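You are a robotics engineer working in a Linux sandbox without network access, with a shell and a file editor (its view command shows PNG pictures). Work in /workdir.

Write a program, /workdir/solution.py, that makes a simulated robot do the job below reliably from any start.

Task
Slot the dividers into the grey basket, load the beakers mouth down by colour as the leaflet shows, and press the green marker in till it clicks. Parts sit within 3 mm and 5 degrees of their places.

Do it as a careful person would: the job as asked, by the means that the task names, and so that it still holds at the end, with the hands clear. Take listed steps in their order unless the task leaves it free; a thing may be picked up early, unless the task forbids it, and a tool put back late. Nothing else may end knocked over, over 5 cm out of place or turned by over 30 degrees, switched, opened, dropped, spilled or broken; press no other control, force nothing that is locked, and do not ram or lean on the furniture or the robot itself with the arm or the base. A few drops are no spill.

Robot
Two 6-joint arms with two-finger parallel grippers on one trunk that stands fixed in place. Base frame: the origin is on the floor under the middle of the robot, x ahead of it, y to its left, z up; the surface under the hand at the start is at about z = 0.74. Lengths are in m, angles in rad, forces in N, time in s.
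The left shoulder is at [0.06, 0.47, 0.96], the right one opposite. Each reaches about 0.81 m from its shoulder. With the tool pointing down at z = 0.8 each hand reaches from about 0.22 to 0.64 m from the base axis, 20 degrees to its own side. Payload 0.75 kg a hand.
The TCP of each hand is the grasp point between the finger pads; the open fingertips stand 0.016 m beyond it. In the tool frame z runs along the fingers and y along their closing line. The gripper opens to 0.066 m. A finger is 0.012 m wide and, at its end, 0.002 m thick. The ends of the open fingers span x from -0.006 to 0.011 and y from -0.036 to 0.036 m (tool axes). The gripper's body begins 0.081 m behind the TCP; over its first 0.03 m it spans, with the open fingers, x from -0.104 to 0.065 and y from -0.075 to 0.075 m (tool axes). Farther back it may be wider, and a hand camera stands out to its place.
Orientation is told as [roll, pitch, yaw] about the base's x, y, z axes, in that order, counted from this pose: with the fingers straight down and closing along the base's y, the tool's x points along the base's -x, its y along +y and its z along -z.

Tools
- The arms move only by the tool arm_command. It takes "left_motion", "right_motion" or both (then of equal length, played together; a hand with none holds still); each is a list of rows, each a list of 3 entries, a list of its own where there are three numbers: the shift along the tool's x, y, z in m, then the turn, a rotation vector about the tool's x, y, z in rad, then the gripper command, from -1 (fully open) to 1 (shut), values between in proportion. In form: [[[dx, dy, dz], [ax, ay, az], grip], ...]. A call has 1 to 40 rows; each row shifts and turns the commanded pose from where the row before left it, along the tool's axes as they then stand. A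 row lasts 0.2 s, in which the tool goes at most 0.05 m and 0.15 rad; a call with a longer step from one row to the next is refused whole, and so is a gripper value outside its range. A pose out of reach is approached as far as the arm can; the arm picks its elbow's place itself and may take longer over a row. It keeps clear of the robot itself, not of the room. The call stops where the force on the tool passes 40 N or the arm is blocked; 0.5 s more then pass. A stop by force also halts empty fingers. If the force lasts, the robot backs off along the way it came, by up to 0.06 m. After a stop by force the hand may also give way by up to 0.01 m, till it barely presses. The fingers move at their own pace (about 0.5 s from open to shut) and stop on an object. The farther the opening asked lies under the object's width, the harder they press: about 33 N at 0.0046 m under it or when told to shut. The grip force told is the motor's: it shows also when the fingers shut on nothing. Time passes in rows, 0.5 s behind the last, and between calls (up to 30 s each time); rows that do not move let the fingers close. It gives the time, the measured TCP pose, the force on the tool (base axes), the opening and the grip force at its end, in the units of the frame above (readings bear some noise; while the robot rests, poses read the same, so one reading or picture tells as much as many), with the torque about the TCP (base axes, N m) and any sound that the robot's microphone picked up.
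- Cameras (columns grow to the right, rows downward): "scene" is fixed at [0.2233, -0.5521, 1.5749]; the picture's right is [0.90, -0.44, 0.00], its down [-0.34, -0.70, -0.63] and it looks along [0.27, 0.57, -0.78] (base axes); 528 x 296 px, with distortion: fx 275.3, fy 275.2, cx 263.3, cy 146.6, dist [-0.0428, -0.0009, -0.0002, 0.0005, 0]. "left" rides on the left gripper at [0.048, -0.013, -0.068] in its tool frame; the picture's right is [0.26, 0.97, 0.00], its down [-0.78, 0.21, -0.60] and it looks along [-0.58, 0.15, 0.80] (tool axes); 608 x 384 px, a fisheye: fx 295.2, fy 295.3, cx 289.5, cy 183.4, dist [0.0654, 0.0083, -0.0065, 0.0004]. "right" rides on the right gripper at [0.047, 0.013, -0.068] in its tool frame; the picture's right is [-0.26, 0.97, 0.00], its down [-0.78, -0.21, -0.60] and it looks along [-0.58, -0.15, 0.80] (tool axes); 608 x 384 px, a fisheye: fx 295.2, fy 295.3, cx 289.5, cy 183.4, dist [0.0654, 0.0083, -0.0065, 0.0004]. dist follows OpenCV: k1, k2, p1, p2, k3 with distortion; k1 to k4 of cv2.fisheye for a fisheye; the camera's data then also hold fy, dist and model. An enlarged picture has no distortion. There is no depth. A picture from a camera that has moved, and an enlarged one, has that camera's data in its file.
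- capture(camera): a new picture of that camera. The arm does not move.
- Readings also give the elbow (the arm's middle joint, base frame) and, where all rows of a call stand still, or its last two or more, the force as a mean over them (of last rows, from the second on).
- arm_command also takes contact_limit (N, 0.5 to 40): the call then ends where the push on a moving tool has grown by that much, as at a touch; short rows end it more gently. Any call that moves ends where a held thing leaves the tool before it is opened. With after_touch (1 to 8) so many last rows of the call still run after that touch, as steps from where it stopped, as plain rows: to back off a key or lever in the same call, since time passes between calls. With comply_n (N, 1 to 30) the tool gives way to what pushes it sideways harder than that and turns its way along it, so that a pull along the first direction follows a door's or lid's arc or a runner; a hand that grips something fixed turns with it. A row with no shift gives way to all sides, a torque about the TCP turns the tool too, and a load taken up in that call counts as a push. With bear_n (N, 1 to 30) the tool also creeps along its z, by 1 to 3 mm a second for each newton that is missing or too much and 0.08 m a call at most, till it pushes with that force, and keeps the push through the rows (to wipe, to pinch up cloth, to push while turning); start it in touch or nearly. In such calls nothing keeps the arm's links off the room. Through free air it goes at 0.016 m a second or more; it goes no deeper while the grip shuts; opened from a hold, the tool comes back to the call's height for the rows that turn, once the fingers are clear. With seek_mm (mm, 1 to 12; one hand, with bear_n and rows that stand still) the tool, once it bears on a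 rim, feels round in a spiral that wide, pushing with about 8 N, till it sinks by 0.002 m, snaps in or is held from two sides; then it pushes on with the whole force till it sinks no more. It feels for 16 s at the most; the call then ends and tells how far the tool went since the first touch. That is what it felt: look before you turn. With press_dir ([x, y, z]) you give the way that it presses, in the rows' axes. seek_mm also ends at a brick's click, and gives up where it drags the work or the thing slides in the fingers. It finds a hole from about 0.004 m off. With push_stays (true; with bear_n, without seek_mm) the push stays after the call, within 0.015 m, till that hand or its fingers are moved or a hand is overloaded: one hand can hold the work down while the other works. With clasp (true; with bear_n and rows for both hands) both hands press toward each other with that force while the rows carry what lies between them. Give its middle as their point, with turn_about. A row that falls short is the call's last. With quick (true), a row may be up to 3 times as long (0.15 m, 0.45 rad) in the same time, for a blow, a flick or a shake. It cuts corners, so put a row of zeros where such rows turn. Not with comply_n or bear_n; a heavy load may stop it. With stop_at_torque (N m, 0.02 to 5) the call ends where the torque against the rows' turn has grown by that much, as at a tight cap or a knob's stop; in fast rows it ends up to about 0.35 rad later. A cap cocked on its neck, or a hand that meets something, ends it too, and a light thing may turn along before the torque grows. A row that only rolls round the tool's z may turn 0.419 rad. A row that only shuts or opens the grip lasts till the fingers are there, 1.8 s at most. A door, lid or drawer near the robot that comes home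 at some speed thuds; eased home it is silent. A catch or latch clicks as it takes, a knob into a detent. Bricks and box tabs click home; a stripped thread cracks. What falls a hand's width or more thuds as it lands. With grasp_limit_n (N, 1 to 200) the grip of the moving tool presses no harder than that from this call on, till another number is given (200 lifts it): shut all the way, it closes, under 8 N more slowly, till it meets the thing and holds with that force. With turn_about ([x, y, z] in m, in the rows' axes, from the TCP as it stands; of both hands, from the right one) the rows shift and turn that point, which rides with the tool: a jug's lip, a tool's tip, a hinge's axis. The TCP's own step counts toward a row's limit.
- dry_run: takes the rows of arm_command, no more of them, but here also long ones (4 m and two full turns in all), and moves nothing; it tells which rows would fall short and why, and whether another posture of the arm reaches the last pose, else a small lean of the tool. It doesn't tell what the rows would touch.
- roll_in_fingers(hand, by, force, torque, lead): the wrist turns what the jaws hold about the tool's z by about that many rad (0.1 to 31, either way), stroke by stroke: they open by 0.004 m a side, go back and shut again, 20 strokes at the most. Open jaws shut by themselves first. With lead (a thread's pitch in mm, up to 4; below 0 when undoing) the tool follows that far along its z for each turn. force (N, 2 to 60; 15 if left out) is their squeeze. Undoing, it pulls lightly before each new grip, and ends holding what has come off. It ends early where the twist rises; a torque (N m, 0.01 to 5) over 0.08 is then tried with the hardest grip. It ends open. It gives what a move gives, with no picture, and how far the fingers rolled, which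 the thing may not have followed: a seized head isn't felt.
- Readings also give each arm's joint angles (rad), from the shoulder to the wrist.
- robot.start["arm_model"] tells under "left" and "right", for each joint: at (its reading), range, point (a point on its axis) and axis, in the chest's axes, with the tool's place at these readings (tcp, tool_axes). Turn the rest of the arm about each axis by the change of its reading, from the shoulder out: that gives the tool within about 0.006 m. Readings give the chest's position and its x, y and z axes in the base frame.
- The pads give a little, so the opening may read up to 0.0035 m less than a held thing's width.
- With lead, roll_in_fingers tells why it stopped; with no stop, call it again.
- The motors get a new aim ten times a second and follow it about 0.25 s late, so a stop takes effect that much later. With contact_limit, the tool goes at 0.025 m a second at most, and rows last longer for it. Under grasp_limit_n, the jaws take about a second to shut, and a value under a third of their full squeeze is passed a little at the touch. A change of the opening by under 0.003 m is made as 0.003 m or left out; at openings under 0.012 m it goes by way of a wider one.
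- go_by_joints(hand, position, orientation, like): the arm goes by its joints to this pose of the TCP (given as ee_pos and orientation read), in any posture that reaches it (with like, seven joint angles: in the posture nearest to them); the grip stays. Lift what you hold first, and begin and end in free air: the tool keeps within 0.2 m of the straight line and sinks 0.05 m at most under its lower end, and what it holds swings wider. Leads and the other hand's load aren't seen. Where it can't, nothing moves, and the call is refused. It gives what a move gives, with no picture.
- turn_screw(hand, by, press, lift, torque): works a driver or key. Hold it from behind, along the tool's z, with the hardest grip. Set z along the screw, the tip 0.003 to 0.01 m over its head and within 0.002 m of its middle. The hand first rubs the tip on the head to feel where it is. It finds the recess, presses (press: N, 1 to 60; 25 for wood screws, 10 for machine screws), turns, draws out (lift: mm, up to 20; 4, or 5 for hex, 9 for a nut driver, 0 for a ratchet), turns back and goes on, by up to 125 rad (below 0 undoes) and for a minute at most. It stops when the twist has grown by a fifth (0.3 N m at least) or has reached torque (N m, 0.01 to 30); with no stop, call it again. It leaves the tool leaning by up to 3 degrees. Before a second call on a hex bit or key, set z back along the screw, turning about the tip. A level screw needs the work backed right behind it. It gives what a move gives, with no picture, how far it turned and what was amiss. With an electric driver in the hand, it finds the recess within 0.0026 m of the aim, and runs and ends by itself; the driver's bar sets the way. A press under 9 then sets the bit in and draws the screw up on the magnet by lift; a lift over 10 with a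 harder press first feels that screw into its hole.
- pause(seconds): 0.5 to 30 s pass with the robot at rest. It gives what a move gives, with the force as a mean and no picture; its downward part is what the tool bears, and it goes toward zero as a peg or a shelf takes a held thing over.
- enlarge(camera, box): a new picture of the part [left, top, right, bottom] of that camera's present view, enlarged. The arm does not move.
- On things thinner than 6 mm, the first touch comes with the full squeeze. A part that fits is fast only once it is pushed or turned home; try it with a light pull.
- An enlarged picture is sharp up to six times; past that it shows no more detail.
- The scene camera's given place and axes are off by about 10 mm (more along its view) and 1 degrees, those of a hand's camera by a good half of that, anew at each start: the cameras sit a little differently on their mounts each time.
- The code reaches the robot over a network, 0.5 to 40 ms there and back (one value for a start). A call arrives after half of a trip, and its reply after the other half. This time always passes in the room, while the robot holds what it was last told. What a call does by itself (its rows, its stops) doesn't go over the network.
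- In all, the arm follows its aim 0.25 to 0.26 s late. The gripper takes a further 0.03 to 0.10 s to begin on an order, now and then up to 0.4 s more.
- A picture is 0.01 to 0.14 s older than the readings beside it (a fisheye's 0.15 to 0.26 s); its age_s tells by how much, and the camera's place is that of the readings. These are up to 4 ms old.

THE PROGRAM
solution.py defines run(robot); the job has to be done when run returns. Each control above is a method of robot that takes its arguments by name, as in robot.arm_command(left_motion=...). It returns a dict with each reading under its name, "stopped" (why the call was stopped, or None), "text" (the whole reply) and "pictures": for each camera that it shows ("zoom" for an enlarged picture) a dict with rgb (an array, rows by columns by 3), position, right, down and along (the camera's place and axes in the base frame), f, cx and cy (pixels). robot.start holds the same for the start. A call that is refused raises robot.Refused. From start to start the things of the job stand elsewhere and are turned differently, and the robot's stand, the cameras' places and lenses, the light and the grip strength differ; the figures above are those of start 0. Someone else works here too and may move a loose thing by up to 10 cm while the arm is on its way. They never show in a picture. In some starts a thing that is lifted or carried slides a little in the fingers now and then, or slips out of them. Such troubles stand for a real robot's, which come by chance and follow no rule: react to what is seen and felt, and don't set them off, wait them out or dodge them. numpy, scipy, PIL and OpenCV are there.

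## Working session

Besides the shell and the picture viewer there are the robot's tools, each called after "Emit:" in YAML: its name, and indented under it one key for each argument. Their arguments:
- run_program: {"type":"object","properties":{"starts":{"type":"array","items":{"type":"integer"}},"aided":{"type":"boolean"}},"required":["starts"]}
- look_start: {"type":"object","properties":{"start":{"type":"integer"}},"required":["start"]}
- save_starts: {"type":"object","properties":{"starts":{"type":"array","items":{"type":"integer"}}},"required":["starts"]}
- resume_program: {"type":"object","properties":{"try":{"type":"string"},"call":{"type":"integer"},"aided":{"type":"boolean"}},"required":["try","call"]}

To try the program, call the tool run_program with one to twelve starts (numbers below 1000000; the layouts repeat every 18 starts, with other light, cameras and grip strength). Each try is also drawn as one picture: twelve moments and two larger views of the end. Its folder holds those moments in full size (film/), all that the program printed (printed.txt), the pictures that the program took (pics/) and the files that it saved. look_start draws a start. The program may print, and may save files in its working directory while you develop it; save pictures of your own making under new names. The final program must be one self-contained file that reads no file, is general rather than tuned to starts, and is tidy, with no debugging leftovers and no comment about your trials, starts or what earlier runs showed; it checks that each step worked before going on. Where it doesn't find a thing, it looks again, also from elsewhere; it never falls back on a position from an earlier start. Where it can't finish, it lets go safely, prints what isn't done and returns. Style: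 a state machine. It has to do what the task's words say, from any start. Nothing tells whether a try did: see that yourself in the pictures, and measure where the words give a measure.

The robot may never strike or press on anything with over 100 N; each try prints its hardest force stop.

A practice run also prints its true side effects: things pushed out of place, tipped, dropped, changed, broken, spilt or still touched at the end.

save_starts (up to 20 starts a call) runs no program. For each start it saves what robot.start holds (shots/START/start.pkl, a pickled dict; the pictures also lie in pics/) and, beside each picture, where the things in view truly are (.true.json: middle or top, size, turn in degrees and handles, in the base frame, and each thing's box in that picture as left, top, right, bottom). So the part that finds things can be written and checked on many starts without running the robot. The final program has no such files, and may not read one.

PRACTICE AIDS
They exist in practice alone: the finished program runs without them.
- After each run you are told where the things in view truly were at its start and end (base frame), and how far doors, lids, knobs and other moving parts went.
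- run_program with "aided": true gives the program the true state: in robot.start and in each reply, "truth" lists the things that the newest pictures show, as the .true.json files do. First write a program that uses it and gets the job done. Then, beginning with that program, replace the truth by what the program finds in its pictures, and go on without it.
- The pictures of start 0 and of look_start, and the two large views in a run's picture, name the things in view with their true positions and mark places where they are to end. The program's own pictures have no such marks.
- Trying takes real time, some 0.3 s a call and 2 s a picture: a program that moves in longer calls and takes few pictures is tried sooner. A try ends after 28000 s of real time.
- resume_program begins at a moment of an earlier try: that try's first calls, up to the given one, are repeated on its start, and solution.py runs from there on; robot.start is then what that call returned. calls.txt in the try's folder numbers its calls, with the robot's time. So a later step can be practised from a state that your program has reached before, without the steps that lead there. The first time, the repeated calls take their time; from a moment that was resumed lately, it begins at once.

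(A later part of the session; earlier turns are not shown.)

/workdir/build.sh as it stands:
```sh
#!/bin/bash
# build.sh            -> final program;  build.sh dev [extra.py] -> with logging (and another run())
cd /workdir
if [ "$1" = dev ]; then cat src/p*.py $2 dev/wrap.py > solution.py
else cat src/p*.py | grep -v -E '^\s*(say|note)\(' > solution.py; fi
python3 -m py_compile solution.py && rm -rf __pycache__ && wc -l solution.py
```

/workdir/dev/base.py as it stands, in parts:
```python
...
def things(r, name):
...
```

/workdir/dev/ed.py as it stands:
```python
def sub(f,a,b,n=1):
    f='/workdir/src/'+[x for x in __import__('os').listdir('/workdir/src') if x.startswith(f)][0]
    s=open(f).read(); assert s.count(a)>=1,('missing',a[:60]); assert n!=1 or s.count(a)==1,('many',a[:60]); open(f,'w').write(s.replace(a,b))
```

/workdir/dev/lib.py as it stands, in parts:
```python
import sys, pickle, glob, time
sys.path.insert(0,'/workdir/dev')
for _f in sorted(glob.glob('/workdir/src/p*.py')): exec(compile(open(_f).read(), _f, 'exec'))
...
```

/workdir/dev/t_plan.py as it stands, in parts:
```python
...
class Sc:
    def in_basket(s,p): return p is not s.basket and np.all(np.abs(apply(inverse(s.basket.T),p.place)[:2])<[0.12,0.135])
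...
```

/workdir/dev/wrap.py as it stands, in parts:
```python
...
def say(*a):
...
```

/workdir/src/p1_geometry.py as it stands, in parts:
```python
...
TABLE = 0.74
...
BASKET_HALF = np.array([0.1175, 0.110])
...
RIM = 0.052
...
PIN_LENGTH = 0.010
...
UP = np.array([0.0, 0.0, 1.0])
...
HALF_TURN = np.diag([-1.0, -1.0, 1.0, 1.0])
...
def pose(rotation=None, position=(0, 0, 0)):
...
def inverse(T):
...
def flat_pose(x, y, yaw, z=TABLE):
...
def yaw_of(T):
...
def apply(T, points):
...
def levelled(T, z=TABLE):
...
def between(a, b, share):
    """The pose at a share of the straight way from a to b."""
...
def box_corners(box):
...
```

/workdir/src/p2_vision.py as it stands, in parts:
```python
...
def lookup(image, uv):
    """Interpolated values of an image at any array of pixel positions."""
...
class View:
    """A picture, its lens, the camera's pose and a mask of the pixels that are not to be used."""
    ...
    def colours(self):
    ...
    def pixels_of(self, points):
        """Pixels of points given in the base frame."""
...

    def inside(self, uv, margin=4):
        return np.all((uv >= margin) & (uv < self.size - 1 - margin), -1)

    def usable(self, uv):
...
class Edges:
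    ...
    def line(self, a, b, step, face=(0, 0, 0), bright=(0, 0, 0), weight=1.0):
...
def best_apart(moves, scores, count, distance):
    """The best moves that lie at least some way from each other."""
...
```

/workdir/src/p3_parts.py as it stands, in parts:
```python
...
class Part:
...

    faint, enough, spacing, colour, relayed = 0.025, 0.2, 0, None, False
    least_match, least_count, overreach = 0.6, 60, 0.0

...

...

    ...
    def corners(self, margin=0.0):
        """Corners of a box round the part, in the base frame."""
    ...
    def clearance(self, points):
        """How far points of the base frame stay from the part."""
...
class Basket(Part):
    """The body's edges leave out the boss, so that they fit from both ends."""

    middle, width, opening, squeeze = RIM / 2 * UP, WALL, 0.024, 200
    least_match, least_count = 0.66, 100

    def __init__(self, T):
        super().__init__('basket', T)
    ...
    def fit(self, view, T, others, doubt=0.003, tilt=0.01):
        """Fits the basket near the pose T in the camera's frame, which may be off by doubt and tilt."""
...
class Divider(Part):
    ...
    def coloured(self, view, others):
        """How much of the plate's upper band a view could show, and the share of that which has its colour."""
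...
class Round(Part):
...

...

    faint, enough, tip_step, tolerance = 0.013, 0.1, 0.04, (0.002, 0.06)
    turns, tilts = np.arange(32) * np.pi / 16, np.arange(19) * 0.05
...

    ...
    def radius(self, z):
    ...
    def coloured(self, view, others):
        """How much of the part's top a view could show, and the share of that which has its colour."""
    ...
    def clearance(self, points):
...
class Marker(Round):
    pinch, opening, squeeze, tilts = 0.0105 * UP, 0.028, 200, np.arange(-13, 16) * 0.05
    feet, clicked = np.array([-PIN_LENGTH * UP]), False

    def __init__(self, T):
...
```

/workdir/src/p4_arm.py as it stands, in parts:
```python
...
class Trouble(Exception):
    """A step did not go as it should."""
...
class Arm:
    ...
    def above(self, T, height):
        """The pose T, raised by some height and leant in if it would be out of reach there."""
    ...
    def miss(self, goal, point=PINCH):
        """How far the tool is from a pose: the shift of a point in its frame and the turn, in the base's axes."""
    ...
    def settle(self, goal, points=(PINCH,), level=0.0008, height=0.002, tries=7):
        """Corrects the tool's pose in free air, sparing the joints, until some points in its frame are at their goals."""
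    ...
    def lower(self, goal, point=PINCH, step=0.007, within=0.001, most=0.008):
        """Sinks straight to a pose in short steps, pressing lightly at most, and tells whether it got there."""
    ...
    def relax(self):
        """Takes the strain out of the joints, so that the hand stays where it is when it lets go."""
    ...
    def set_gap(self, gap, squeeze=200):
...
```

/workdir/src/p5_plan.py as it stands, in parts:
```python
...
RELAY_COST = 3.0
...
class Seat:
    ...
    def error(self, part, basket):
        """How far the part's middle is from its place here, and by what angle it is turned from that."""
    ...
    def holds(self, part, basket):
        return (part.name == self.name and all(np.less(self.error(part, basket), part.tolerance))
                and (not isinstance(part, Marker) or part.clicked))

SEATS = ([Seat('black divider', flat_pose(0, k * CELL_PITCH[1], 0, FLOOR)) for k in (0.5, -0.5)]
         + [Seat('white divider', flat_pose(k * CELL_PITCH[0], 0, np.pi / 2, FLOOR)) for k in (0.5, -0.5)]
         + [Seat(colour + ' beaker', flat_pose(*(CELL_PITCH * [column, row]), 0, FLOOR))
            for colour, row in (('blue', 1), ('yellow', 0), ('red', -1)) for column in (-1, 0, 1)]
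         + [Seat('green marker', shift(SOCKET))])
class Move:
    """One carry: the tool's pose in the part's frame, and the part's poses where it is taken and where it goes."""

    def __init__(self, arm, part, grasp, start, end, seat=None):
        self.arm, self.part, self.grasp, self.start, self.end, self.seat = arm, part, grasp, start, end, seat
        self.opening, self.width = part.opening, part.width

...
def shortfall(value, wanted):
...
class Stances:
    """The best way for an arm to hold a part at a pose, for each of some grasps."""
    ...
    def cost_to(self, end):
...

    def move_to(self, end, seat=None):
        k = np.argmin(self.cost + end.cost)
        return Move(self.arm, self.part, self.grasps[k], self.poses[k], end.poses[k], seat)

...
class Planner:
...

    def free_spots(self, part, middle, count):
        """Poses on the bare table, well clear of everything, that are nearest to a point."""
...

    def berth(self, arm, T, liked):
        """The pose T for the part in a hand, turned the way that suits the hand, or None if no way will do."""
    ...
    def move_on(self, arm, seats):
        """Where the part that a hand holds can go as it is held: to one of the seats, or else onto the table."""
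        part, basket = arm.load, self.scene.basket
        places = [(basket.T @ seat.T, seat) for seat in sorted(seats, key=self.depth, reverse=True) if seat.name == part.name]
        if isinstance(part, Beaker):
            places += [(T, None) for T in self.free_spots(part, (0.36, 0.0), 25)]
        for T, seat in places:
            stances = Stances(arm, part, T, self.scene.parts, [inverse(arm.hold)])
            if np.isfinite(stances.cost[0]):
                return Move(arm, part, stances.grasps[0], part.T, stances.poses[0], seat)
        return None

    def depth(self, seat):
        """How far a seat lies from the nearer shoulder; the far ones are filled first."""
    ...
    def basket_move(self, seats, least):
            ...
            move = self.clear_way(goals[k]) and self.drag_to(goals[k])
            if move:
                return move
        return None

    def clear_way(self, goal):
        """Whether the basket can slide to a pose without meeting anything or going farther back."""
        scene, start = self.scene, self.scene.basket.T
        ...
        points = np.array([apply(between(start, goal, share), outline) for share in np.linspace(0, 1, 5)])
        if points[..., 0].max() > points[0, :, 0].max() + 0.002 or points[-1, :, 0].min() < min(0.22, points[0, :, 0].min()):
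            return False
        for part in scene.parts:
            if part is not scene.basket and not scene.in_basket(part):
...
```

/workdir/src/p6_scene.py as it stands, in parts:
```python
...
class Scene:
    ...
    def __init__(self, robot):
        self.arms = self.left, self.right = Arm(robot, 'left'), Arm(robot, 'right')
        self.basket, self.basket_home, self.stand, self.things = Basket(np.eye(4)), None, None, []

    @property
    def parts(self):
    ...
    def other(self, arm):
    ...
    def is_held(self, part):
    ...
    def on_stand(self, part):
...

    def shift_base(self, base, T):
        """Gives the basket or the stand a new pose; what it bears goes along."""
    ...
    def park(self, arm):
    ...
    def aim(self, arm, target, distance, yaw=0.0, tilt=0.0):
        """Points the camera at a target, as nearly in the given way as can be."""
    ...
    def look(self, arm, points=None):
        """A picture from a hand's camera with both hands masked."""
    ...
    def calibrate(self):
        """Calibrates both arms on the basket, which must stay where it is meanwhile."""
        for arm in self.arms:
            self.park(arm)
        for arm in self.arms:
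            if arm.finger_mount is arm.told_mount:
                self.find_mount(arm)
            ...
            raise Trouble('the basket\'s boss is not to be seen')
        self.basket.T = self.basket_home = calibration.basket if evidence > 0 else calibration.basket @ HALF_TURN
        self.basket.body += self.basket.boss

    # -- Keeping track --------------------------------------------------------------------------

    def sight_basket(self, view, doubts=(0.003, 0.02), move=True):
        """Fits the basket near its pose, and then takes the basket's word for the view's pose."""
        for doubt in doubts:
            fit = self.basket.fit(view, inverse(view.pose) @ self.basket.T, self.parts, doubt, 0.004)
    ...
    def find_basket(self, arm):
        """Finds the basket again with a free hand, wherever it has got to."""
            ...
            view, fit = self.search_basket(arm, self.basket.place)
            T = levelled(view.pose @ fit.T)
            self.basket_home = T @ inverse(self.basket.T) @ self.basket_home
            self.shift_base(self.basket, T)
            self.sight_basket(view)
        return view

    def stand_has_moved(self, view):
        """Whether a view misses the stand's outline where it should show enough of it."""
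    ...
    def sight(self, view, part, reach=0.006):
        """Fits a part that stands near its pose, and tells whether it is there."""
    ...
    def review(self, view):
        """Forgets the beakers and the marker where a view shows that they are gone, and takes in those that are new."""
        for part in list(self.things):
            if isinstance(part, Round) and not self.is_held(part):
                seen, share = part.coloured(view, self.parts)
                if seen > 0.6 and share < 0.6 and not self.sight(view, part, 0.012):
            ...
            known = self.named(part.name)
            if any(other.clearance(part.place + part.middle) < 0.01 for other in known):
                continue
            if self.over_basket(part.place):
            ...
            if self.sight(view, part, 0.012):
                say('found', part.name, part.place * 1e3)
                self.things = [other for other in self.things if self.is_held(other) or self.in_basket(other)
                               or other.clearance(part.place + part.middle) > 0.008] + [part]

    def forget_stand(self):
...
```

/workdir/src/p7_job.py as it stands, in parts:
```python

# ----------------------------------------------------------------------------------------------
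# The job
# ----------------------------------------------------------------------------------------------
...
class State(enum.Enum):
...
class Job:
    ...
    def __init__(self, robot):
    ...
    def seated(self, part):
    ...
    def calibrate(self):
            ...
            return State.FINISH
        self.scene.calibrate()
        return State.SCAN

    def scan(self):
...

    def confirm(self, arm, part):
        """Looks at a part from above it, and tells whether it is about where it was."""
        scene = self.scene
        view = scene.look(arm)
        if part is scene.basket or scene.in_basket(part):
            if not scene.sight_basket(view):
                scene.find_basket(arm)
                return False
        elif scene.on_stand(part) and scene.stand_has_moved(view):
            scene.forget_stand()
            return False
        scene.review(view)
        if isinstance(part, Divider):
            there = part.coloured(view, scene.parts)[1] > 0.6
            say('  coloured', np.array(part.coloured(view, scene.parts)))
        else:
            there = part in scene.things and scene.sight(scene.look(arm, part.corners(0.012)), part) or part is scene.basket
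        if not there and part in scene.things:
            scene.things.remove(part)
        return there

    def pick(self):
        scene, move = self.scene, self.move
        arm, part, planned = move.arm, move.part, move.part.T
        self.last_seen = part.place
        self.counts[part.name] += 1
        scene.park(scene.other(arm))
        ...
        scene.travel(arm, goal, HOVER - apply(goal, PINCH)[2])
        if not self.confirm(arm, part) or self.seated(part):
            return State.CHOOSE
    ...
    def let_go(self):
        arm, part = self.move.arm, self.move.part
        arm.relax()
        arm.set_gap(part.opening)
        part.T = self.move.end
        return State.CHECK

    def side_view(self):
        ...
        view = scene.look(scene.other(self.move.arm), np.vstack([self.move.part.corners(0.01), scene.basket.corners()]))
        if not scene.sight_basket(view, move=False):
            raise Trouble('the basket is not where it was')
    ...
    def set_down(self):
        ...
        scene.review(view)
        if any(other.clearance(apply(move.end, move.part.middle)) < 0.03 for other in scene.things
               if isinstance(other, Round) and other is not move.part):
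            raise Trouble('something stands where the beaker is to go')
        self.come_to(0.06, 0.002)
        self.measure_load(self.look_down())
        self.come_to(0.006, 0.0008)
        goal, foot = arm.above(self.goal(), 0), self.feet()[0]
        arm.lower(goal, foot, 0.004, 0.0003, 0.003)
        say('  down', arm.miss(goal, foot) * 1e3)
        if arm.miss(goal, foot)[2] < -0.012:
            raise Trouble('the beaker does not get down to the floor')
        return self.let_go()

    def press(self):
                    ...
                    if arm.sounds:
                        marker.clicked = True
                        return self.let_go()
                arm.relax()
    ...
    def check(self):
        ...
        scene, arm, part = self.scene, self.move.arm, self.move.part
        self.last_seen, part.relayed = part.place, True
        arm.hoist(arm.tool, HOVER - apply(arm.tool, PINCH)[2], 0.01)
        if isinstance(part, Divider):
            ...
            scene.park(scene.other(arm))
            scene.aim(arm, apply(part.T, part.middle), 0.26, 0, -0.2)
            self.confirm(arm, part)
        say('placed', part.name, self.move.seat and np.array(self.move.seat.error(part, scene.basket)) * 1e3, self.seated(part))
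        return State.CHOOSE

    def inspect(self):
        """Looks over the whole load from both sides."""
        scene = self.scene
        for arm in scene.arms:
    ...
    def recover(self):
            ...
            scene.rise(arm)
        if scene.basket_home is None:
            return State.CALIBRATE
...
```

View /tmp/b.png

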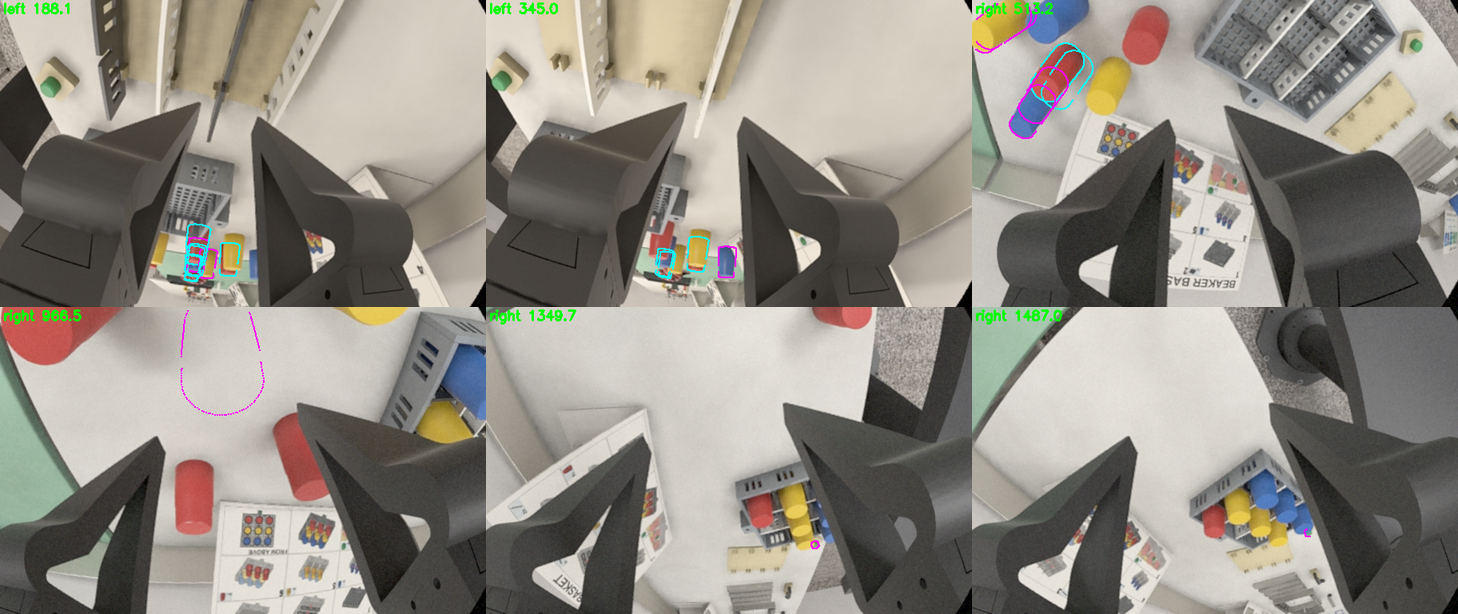

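View /tmp/a.png

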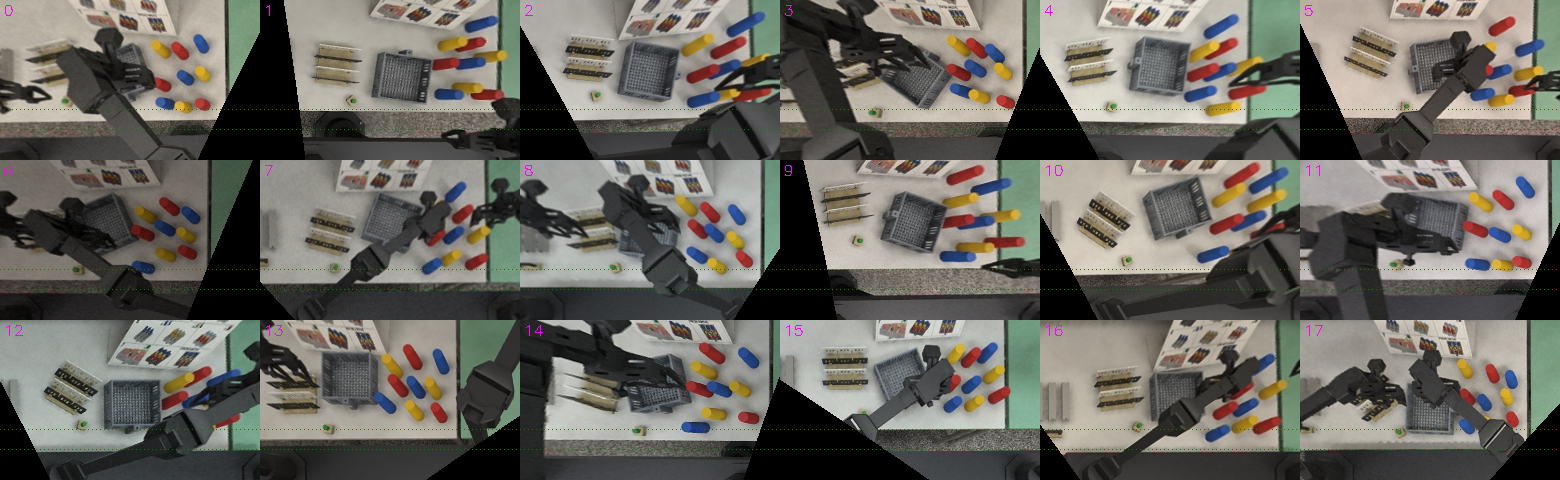

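```bash
cd /workdir && cat dev/t_plan.py; cat > /tmp/e.py <<'EOF'
import sys; sys.path.insert(0,'/workdir/dev')
from ed import sub
# vision: table edge
sub('p2','''    def inside(self, uv, margin=4):''','''    def overlooks(self, point):
        """Whether a point is near enough, and seen steeply enough, for the view to be trusted about it."""
        way = self.pose[:3, 3] - point
        return np.linalg.norm(way) < min(0.55, way[2] / 0.4)

    def inside(self, uv, margin=4):''')
sub('p2','''# ----------------------------------------------------------------------------------------------
# The fingers, as''','''def brink_lengths(view, lines):
    """For some lines on the table, the length along which a view shows table behind and darker ground before them."""
    y = np.arange(-0.3, 0.45, 0.01)
    sides = [np.column_stack([np.full_like(y, x), y, 0 * y]) for x in (0.005, -0.005, -0.02)]
    uv = view.pixels_of(np.einsum('kij,snj->skni', lines[:, :3, :3], np.array(sides)) + lines[:, None, :3, 3])
    behind, *before = lookup(view.colours.level, uv)
    return 0.01 * (view.usable(uv).all(0) & (behind > -0.3) & (np.max(before, 0) < behind - 0.18)).sum(1)


# ----------------------------------------------------------------------------------------------
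# The fingers, as''')
sub('p6','''        self.basket, self.basket_home, self.stand, self.things = Basket(np.eye(4)), None, None, []
''','''        self.basket, self.basket_home, self.stand, self.things = Basket(np.eye(4)), None, None, []
        self.front, self.trodden = None, []
''')
sub('p6','''    def shift_base(self, base, T):''','''    def occupant(self, T, other_than=None):
        """The beaker or marker that leaves no room for a beaker at the pose T, if there is one."""
        return next((part for part in self.things if isinstance(part, Round) and part is not other_than
                     and np.linalg.norm((part.place - T[:3, 3])[:2]) < 0.03 + part.radius(0)), None)

    def inset(self, points):
        """How far points lie behind the table's front edge."""
        return apply(inverse(self.front), points)[..., 0]

    def shift_base(self, base, T):''')
sub('p6','''    # -- Keeping track ----''','''    def find_front(self):
        """Finds the table's front edge; failing that, the table is trusted no nearer than the basket stands."""
        lines = np.array([flat_pose(x, 0, yaw) for x in np.arange(0.1, 0.4, 0.004) for yaw in np.arange(-20, 21) * 0.01])
        lengths = np.zeros(len(lines))
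        for looks, (yaw, arm) in enumerate(itertools.product((0.6, 0.0, -0.6), self.arms), 1):
            side = np.sign(arm.chain.shoulder[1])
            self.park(self.other(arm))
            self.aim(arm, np.array([0.29, 0.06 + 0.14 * side, TABLE]), 0.36, side * yaw)
            lengths += brink_lengths(self.look(arm), lines)
            say('front', lines[lengths.argmax(), 0, 3], yaw_of(lines[lengths.argmax()]), lengths.max())
            if looks > 1 and lengths.max() > 0.4:
                self.front = lines[lengths.argmax()]
                return
        self.front = flat_pose(self.basket.corners()[:, 0].min(), 0, 0)

    # -- Keeping track ----''')
sub('p7','''        self.scene.calibrate()
''','''        self.scene.calibrate()
        self.scene.find_front()
''')
sub('p7','''        if scene.basket_home is None:''','''        if scene.front is None:''')
sub('p6','''        self.basket.T = self.basket_home = calibration.basket if evidence > 0 else calibration.basket @ HALF_TURN
''','''        self.basket_home = calibration.basket if evidence > 0 else calibration.basket @ HALF_TURN
        self.basket = Basket(self.basket_home)
''')
sub('p6','''        for arm in self.arms:
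            self.park(arm)
        for arm in self.arms:
            if arm.finger_mount''','''        self.basket = Basket(np.eye(4))
        for arm in self.arms:
            self.park(arm)
        for arm in self.arms:
            if arm.finger_mount''')
# basket tracking with a gain
sub('p6','''    def sight_basket(self, view, doubts=(0.003, 0.02), move=True):
        """Fits the basket near its pose, and then takes the basket's word for the view's pose."""
        for doubt in doubts:''','''    def sight_basket(self, view, trust=1.0):
        """Fits the basket near its pose, and then takes the basket's word for the view's pose.

        The basket's pose takes up the share trust of a small difference; a large one needs a full view.
        """
        for doubt in (0.003, 0.02):''')
sub('p6','''                if move:
                    self.shift_base(self.basket, levelled(view.pose @ fit.T))
''','''                T = levelled(view.pose @ fit.T)
                moved = np.linalg.norm(apply(T, self.basket.rim) - apply(self.basket.T, self.basket.rim), axis=1).max() > 0.005
                if moved and fit.count < 1.5 * Basket.least_count:
                    break
                self.shift_base(self.basket, T if moved else between(self.basket.T, T, trust))
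''')
sub('p3','''    least_match, least_count = 0.66, 100
''','''    least_match, least_count = 0.66, 100
    rim = box_corners([[*-BASKET_HALF, RIM], [*BASKET_HALF, RIM]])[::2]
''')
sub('p7','''scene.sight_basket(view, move=False)''','''scene.sight_basket(view, 0)''')
sub('p6','''            if isinstance(part, Round) and not self.is_held(part):
''','''            if isinstance(part, Round) and not self.is_held(part) and view.overlooks(part.place):
''')
sub('p6','''            if any(other.clearance(part.place + part.middle) < 0.01 for other in known):
''','''            if not view.overlooks(part.place) or any(other.clearance(part.place + part.middle) < 0.01 for other in known):
''')
sub('p6','''                say('found', part.name, part.place * 1e3)
''','''                say('found', part.name, part.place * 1e3)
                self.trodden.append(part.place)
''')
# planner
sub('p5','''        return (part.name == self.name and all(np.less(self.error(part, basket), part.tolerance))
                and (not isinstance(part, Marker) or part.clicked))''','''        return part.name == self.name and not part.unfinished and all(np.less(self.error(part, basket), part.tolerance))''')
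sub('p3','''    faint, enough, spacing, colour, relayed = 0.025, 0.2, 0, None, False
''','''    faint, enough, spacing, colour = 0.025, 0.2, 0, None
    handled = unfinished = False
''')
sub('p3','''    feet, clicked = np.array([-PIN_LENGTH * UP]), False
''','''    feet, unfinished = np.array([-PIN_LENGTH * UP]), True
''')
sub('p3','''0.013, 0.1, 0.04, (0.002, 0.06)''','''0.013, 0.1, 0.04, (0.0021, 0.06)''')
sub('p7','''                        marker.clicked = True
''','')
sub('p7','''        part.T = self.move.end
        return State.CHECK''','''        part.T, part.handled, part.unfinished = self.move.end, True, not self.move.final
        return State.CHECK''')
sub('p7','''        self.last_seen, part.relayed = part.place, True
''','''        self.last_seen = part.place
''')
sub('p5','''    def __init__(self, arm, part, grasp, start, end, seat=None):
        self.arm, self.part, self.grasp, self.start, self.end, self.seat = arm, part, grasp, start, end, seat
        self.opening, self.width = part.opening, part.width''','''    def __init__(self, arm, part, grasp, start, end, seat=None, final=False):
        self.arm, self.part, self.grasp, self.start, self.end = arm, part, grasp, start, end
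        self.seat, self.final, self.opening, self.width = seat, final, part.opening, part.width''')
sub('p5','''    """One carry: the tool's pose in the part's frame, and the part's poses where it is taken and where it goes."""''',
'''    """One carry: the tool's pose in the part's frame, and the part's poses where it is taken and where it goes.

    It ends in a seat or on the table, and is final if the part is to stay there.
    """''')
sub('p5','''    def move_to(self, end, seat=None):
        k = np.argmin(self.cost + end.cost)
        return Move(self.arm, self.part, self.grasps[k], self.poses[k], end.poses[k], seat)''','''    def move_to(self, end, seat, final):
        k = np.argmin(self.cost + end.cost)
        return Move(self.arm, self.part, self.grasps[k], self.poses[k], end.poses[k], seat, final)''')
s=open('/workdir/src/p5_plan.py').read()
a=s.index('    def free_spots'); b=s.index('    def berth')
s=s[:a]+'''    def stops(self, beaker, count):
        """Places to stand a beaker for a while: empty cells and spots on the bare table. Pairs of pose and seat."""
        scene = self.scene
        cells = [(scene.basket.T @ seat.T, seat) for seat in SEATS if 'beaker' in seat.name]
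        trodden = np.array(scene.trodden)[:, 1]
        grid = np.array([(x, y, TABLE + 0.01) for x in np.arange(0.24, 0.5, 0.02)
                         for y in np.arange(trodden.min(), trodden.max() + 0.01, 0.02)])
        room = np.min([other.clearance(grid) for other in scene.parts if other is not beaker], 0)
        score = np.linalg.norm(grid[:, :2] - [0.33, 0], axis=1) + 0.3 * shortfall(room, 0.09)
        score[(room < 0.055) | (scene.inset(grid) < 0.05)] = np.inf
        spots = best_apart(np.array([flat_pose(x, y, 0) for x, y, _ in grid]), -score, count, 0.035)
        return [cell for cell in cells if not scene.occupant(cell[0], beaker)] + [(T, None) for T in spots]

    def next_move(self, parts, seats):
        """The first carry of the easiest way to bring parts to seats, with a stop on the way if need be."""
        scene, sample = self.scene, parts[0]
        takes = {(arm, part): self.takes(arm, part) for arm in scene.arms for part in parts}
        puts = {(arm, part, seat): self.stances(arm, part, scene.basket.T @ seat.T)
                for arm in scene.arms for part in parts for seat in seats}
        stops = [({arm: Stances(arm, sample, T, scene.parts) for arm in scene.arms}, cell)
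                 for T, cell in (self.stops(None, 6) if isinstance(sample, Beaker) else [])]

        def best_way(part, seat):
            ways = [(takes[arm, part].cost_to(puts[arm, part, seat]), takes[arm, part], puts[arm, part, seat], seat, True)
                    for arm in scene.arms]
            ways += [(RELAY_COST + takes[first, part].cost_to(stop[first]) + stop[second].cost_to(puts[second, part, seat]),
                      takes[first, part], stop[first], cell, False)
                     for stop, cell in stops for first, second in itertools.product(scene.arms, repeat=2) if cell is not seat]
            cost, take, *rest = min(ways, key=lambda way: way[0])
            return cost, take.move_to(*rest)

        def urgency(pair):
            part, seat = pair
            return part.handled and ways[pair][1].final, not ways[pair][1].final, self.depth(seat)

        ways = {(part, seat): best_way(part, seat) for part in parts for seat in seats}
        count = min(len(parts), len(seats))
        pairings = [list(zip(some, chosen)) for some in itertools.permutations(parts, count)
                    for chosen in itertools.combinations(seats, count)]
        pairs = min(pairings, key=lambda pairs: sum(min(ways[pair][0], 100) for pair in pairs))
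        possible = [pair for pair in pairs if np.isfinite(ways[pair][0])
                    and not (isinstance(sample, Beaker) and scene.occupant(ways[pair][1].end, pair[0]))]
        return ways[max(possible, key=urgency)][1] if possible else None

'''+s[b:]
open('/workdir/src/p5_plan.py','w').write(s)
sub('p5','''        """Where the part that a hand holds can go as it is held: to one of the seats, or else onto the table."""
        part, basket = arm.load, self.scene.basket
        places = [(basket.T @ seat.T, seat) for seat in sorted(seats, key=self.depth, reverse=True) if seat.name == part.name]
        if isinstance(part, Beaker):
            places += [(T, None) for T in self.free_spots(part, (0.36, 0.0), 25)]
        for T, seat in places:
            stances = Stances(arm, part, T, self.scene.parts, [inverse(arm.hold)])
            if np.isfinite(stances.cost[0]):
                return Move(arm, part, stances.grasps[0], part.T, stances.poses[0], seat)
''','''        """Where the part that a hand holds can go as it is held: to one of the seats, or else to a stop."""
        scene, part = self.scene, arm.load
        places = [(scene.basket.T @ seat.T, seat, True) for seat in sorted(seats, key=self.depth, reverse=True)
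                  if seat.name == part.name]
        if isinstance(part, Beaker):
            places = [place for place in places if not scene.occupant(place[0], part)]
            places += [(T, cell, False) for T, cell in self.stops(part, 25)]
        for T, *rest in places:
            stances = Stances(arm, part, T, scene.parts, [inverse(arm.hold)])
            if np.isfinite(stances.cost[0]):
                return Move(arm, part, stances.grasps[0], part.T, stances.poses[0], *rest)
''')
sub('p5','''without meeting anything or going farther back."""''','''without meeting anything, going farther back or overhanging."""''')
sub('p5','''        if points[..., 0].max() > points[0, :, 0].max() + 0.002 or points[-1, :, 0].min() < min(0.22, points[0, :, 0].min()):
            return False
''','''        inset = scene.inset(points).min(1)
        if points[..., 0].max() > points[0, :, 0].max() + 0.002 or inset.min() < min(0, inset[0] - 0.001):
            return False
''')
# job
s=open('/workdir/src/p7_job.py').read()
a=s.index('    def confirm'); b=s.index('    def pick')
s=s[:a]+'''    def confirm(self, arm, part):
        """Looks at a part from above it, and tells whether it is about where it was."""
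        scene = self.scene
        view = scene.look(arm)
        if isinstance(part, Round):
            scene.review(view)
            there = part in scene.things and scene.sight(scene.look(arm, part.corners(0.012)), part)
        elif scene.on_stand(part) and scene.stand_has_moved(view):
            scene.forget_stand()
            return False
        elif scene.on_stand(part) or scene.sight_basket(view):
            there = part is scene.basket or part.coloured(view, scene.parts)[1] > 0.6
        else:
            scene.find_basket(arm)
            return False
        if not there and part in scene.things:
            inside = scene.in_basket(part)
            scene.things.remove(part)
            if inside:
                scene.review(scene.find_basket(arm))
        return there

'''+s[b:]
open('/workdir/src/p7_job.py','w').write(s)
sub('p7','''if not self.confirm(arm, part) or self.seated(part):''','''if not self.confirm(arm, part):''')
sub('p7','''        view = scene.look(arm)
        if self.move.seat and not scene.sight_basket(view) and not scene.sight_basket(scene.look(scene.other(arm))):
''','''        view, trust = scene.look(arm), 0.0 if isinstance(self.move.part, Beaker) else 1.0
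        if self.move.seat and not scene.sight_basket(view, trust) and not scene.sight_basket(scene.look(scene.other(arm)), trust):
''')
sub('p7','''        if any(other.clearance(apply(move.end, move.part.middle)) < 0.03 for other in scene.things
               if isinstance(other, Round) and other is not move.part):
''','''        if scene.occupant(move.end, move.part):
''')
sub('p7','''        self.come_to(0.006, 0.0008)
        goal, foot = arm.above(self.goal(), 0), self.feet()[0]
        arm.lower(goal, foot, 0.004, 0.0003, 0.003)
        say('  down', arm.miss(goal, foot) * 1e3)
        if arm.miss(goal, foot)[2] < -0.012:
            raise Trouble('the beaker does not get down to the floor')
        return self.let_go()
''','''        self.come_to(0.012, 0.0015)
        goal, foot = arm.above(self.goal(), 0.0015), self.feet()[0]
        arm.line(goal, 0.004)
        arm.settle(goal, [foot], 0.0005, 0.0012)
        say('  down', arm.miss(goal, foot) * 1e3)
        if arm.miss(goal, foot)[2] < -0.008:
            raise Trouble('the beaker does not get down to the floor')
        return self.let_go()
''')
sub('p7','''        arm, part = self.move.arm, self.move.part
        arm.relax()
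        arm.set_gap(part.opening)''','''        arm, part = self.move.arm, self.move.part
        if not isinstance(part, Beaker):
            arm.relax()
        arm.set_gap(part.opening)''')
sub('p7','''            scene.aim(arm, apply(part.T, part.middle), 0.26, 0, -0.2)
            self.confirm(arm, part)
''','''            scene.aim(arm, apply(part.T, part.middle), 0.26, 0, -0.2)
            view = scene.look(arm)
            if self.move.seat and not scene.sight_basket(view, 0.5):
                view = scene.find_basket(arm)
            if not scene.sight(view, part):
                scene.things.remove(part)
            scene.review(view)
''')
sub('p7',''''seat' if self.move.seat else \'\'''',''''final' if self.move.final else 'cell' if self.move.seat else \'\'''')
EOF
python3 /tmp/e.py; ./build.sh dev; grep -n "clicked\|relayed\|free_spots" src/*.py dev/t_plan.py
```

```text
from lib import *
from lay import truth_of
class A:
    holds=False
    def __init__(s,st,side): s.side=side; s.chain=Chain(st['arm_model'][side],np.array(st['chest position']))
class Sc:
    def in_basket(s,p): return p is not s.basket and np.all(np.abs(apply(inverse(s.basket.T),p.place)[:2])<[0.12,0.135])
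for s in (map(int,sys.argv[1:]) if len(sys.argv)>1 else range(18)):
    st=pickle.load(open(f'/workdir/shots/{s}/start.pkl','rb')); sc=Sc(); sc.arms=sc.left,sc.right=A(st,'left'),A(st,'right'); sc.parts=[]; t0=time.time()
    for t in truth_of(s):
        n=t['name']
        if 'basket' in n: sc.basket=p=Basket(true_basket(t))
        elif n.endswith('divider'): p=Divider(n.split()[1],flat_pose(*t['centre'][:2],np.radians(t['yaw']),TABLE+0.006))
        elif n.endswith('beaker'): p=Beaker(n.split()[0],flat_pose(*t['centre'][:2],0))
        elif n=='green marker': p=Marker(flat_pose(*t['centre'][:2],0,TABLE+0.014))
        else: continue
        sc.parts.append(p)
    sc.basket_home=sc.basket.T.copy(); pl=Planner(sc); todo=list(SEATS); done=set(); out=[]; phase=None
    while todo and len(out)<40:
        name=todo[0].name; kind='divider' in name
        if kind!=phase:
            phase=kind; seats=[x for x in todo if ('divider' in x.name)==kind]; a=pl.strains(sc.basket.T[None],seats)[0]; m=pl.basket_move(seats,1.0)
            if m:
                D=m.end@inverse(sc.basket.T)
                for p in [p for p in sc.parts if sc.in_basket(p)]: p.T=D@p.T
                sc.basket.T=m.end; out.append('[%.1f>%.1f %s %.0fmm %.0fd]'%(a,pl.strains(m.end[None],seats)[0],m.arm.side[0],1e3*np.linalg.norm(m.end[:3,3]-sc.basket_home[:3,3]),np.degrees(wrap(yaw_of(m.end)-yaw_of(sc.basket_home)))))
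            else: out.append('[%.1f]'%a)
        parts=[p for p in sc.parts if p.name==name and p not in done]
        if not parts: out.append('unseen'); todo=[x for x in todo if x.name!=name]; continue
        m=pl.next_move(parts,[x for x in todo if x.name==name])
        if not m: out.append('FAIL-'+name[:3]); todo=[x for x in todo if x.name!=name]; continue
        out.append('%s%s%d%s'%('' if m.seat else '~',m.arm.side[0].upper(),round(np.degrees(np.arcsin(m.grasp[0,2]))),'' if lean_of(m.start)<0.01 else '(lean%.0f)'%np.degrees(lean_of(m.start))))
        m.part.T=m.end; m.part.relayed=True
        if m.seat: todo.remove(m.seat); done.add(m.part)
    print(s,' '.join(out),'%.0fs'%(time.time()-t0))
2441 solution.py
dev/t_plan.py:33:        m.part.T=m.end; m.part.relayed=True
```

```bash
cd /workdir/dev && python3 - <<'EOF'
s=open('t_plan.py').read()
s=s.replace('''class Sc:
    def in_basket(s,p): return p is not s.basket and np.all(np.abs(apply(inverse(s.basket.T),p.place)[:2])<[0.12,0.135])
''','''class Sc(Scene):
    def __init__(s): s.stand=None; s.things=[]
    def is_held(s,p): return False
lines = np.array([flat_pose(x, 0, yaw) for x in np.arange(0.1, 0.4, 0.004) for yaw in np.arange(-20, 21) * 0.01])
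''').replace("sc.parts=[]; t0","t0").replace("        sc.parts.append(p)\n","""        if p is not getattr(sc,'basket',None): sc.things.append(p)
    v=View(st['pictures']['scene']); L=brink_lengths(v,lines); sc.front=lines[L.argmax()]; sc.trodden=[p.place for p in sc.things if isinstance(p,Round)]
    ins=np.min([sc.inset(p.corners()).min() for p in sc.parts if not isinstance(p,Beaker)])
""").replace("out=[]; phase","out=['F%.0f/%.0f/%.2f/%.0f'%(sc.front[0,3]*1e3,np.degrees(yaw_of(sc.front)),L.max(),ins*1e3)]; phase").replace("'' if m.seat else '~'","'' if m.final else '^' if m.seat else '~'").replace("m.part.relayed=True","m.part.handled=True").replace("if m.seat: todo","if m.final: todo")
open('t_plan.py','w').write(s)
EOF
(python3 t_plan.py 0 1 2 3 4 5 6 7 8 > /tmp/p1.txt 2>&1 &  python3 t_plan.py 9 10 11 12 13 14 15 16 17 > /tmp/p2.txt 2>&1; wait); cat /tmp/p1.txt /tmp/p2.txt
```

```text
0 F244/0/0.56/64 [1.1>0.5 l 22mm 0d] L3 L0 L9 L0 [0.8] ~R0 L6 ~R0 L9 L29 ~R0 L0 R20 ~R11 L3 R6 R17 R29 L0 11s
1 F288/-1/0.75/48 [1.1>0.6 r 22mm 0d] L11 L0 L11 L0 [3.1>0.9 l 42mm 24d] R0 R6 R26 R9 R17 R29 ~R0 L32 R23 R34 L-14 7s
2 F252/1/0.62/70 [0.3] L3 L0 L6 L-3 [0.9] ~R0 L6 ^R14 L0 L26 ~R0 L14 R29 R23 R23 R14 R9 L-14 9s
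3 F236/-1/0.62/45 [3.2>0.5 r 42mm 18d] L11 L0 L6 L0 [3.1>0.7 r 70mm 36d] R0 R11 R26 ^R6 L9 R6 R17 ~R0 L17 R17 R29 L-14 10s
4 F232/-2/0.75/65 [0.4] L3 L0 L9 L0 [0.8] L23 R34 R20 ~R0 L0 L26 R34 ~R0 L0 ~R14 L0 L26 L0 9s
5 F252/-1/0.55/42 [3.0>0.6 l 42mm 0d] L11 L0 L11 L0 [1.0] L34 R20 R6 ~R0 L17 ~R0 L6 R17 ~R0 L3 ~R0 L6 R32 L0 10s
6 F248/-1/0.52/36 [0.2] L6 L-3 L3 L0 [0.7] ~R3 L14 L20 R26 ~R0 L0 ~R0 L9 ~R20 L0 ~R0 L0 ~R14 L0 L23 L0 12s
7 F232/1/0.63/81 [3.3>0.8 l 42mm 24d] L14 L0 L17 L0 [1.1>0.8 l 42mm 18d] ~R0 L14 R23 L23 ~R0 L0 R11 R26 ~R0 L0 R3 R17 L0 9s
8 F212/-1/0.50/68 [0.5] L11 L0 L9 L0 [0.5] ^R0 L9 R26 R11 ^R0 L6 R17 R3 R0 R11 R26 L0 7s
9 F304/0/0.75/74 [3.3>0.8 l 42mm 24d] L17 L0 L20(lean10) L0 [1.1>0.7 r 42mm 12d] R23 R11 R3 ~R0 L26 R26 R17 ~R0 L26 ~R46 L26 R32 L0 9s
10 F280/1/0.60/27 [3.2>0.8 l 42mm -12d] L17 L3 L17 L3 [1.2>0.8 l 42mm -24d] ^R6 L17 L23 R26 ^R6 L11 R14 R29 ^R6 L11 R6 R26 L0 9s
11 F252/-1/0.60/58 [3.2>1.6 r 42mm 6d] L29 L9 L26 L9 [0.9] ~R0 L17 R32 R17 ~R0 L6 R20 R6 R11 R0 R26 L0 8s
12 F196/1/0.37/89 [0.0] L0 L0 L3 L0 [0.4] R14 R29 L23 ^R0 L3 R6 R17 R0 R9 R26 L0 9s
13 F252/0/0.73/32 [0.0] L-3 L-3 L-3 L0 [0.4] ~R6 L3 ~R0 L9 L17 ~R0 L0 L32 L20 ~R26 L0 ~R0 L0 L20 L0 11s
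14 F244/-1/0.75/40 [3.4>1.6 l 42mm -18d] L32 L9 L29 L9 [0.9] ~R0 L17 R29 R17 ~R0 L6 R17 R6 R9 R0 R26 L0 9s
15 F300/0/0.51/62 [3.1>0.4 l 42mm -6d] L9 L0 L11(lean7) L0 [3.1>0.8 l 70mm -6d] ^R14 L3 ^R14 L3 ^R14 L3 ^R14 L3 ^R14 L6 R26 ~R0 L20 R29 R14 L-20 11s
16 F188/0/0.65/137 [1.0>0.6 r 22mm 0d] L11 L0 L14 L0 [0.7] ~R0 L6 R23 L23 ~R0 L0 R11 R23 R0 R14 R29 L0 9s
17 F236/1/0.47/31 [0.0] L0 L0 L0 L0 [0.8] L23 R23 R17 R20 R11 R3 R9 R0 R0 L-20 6s
```

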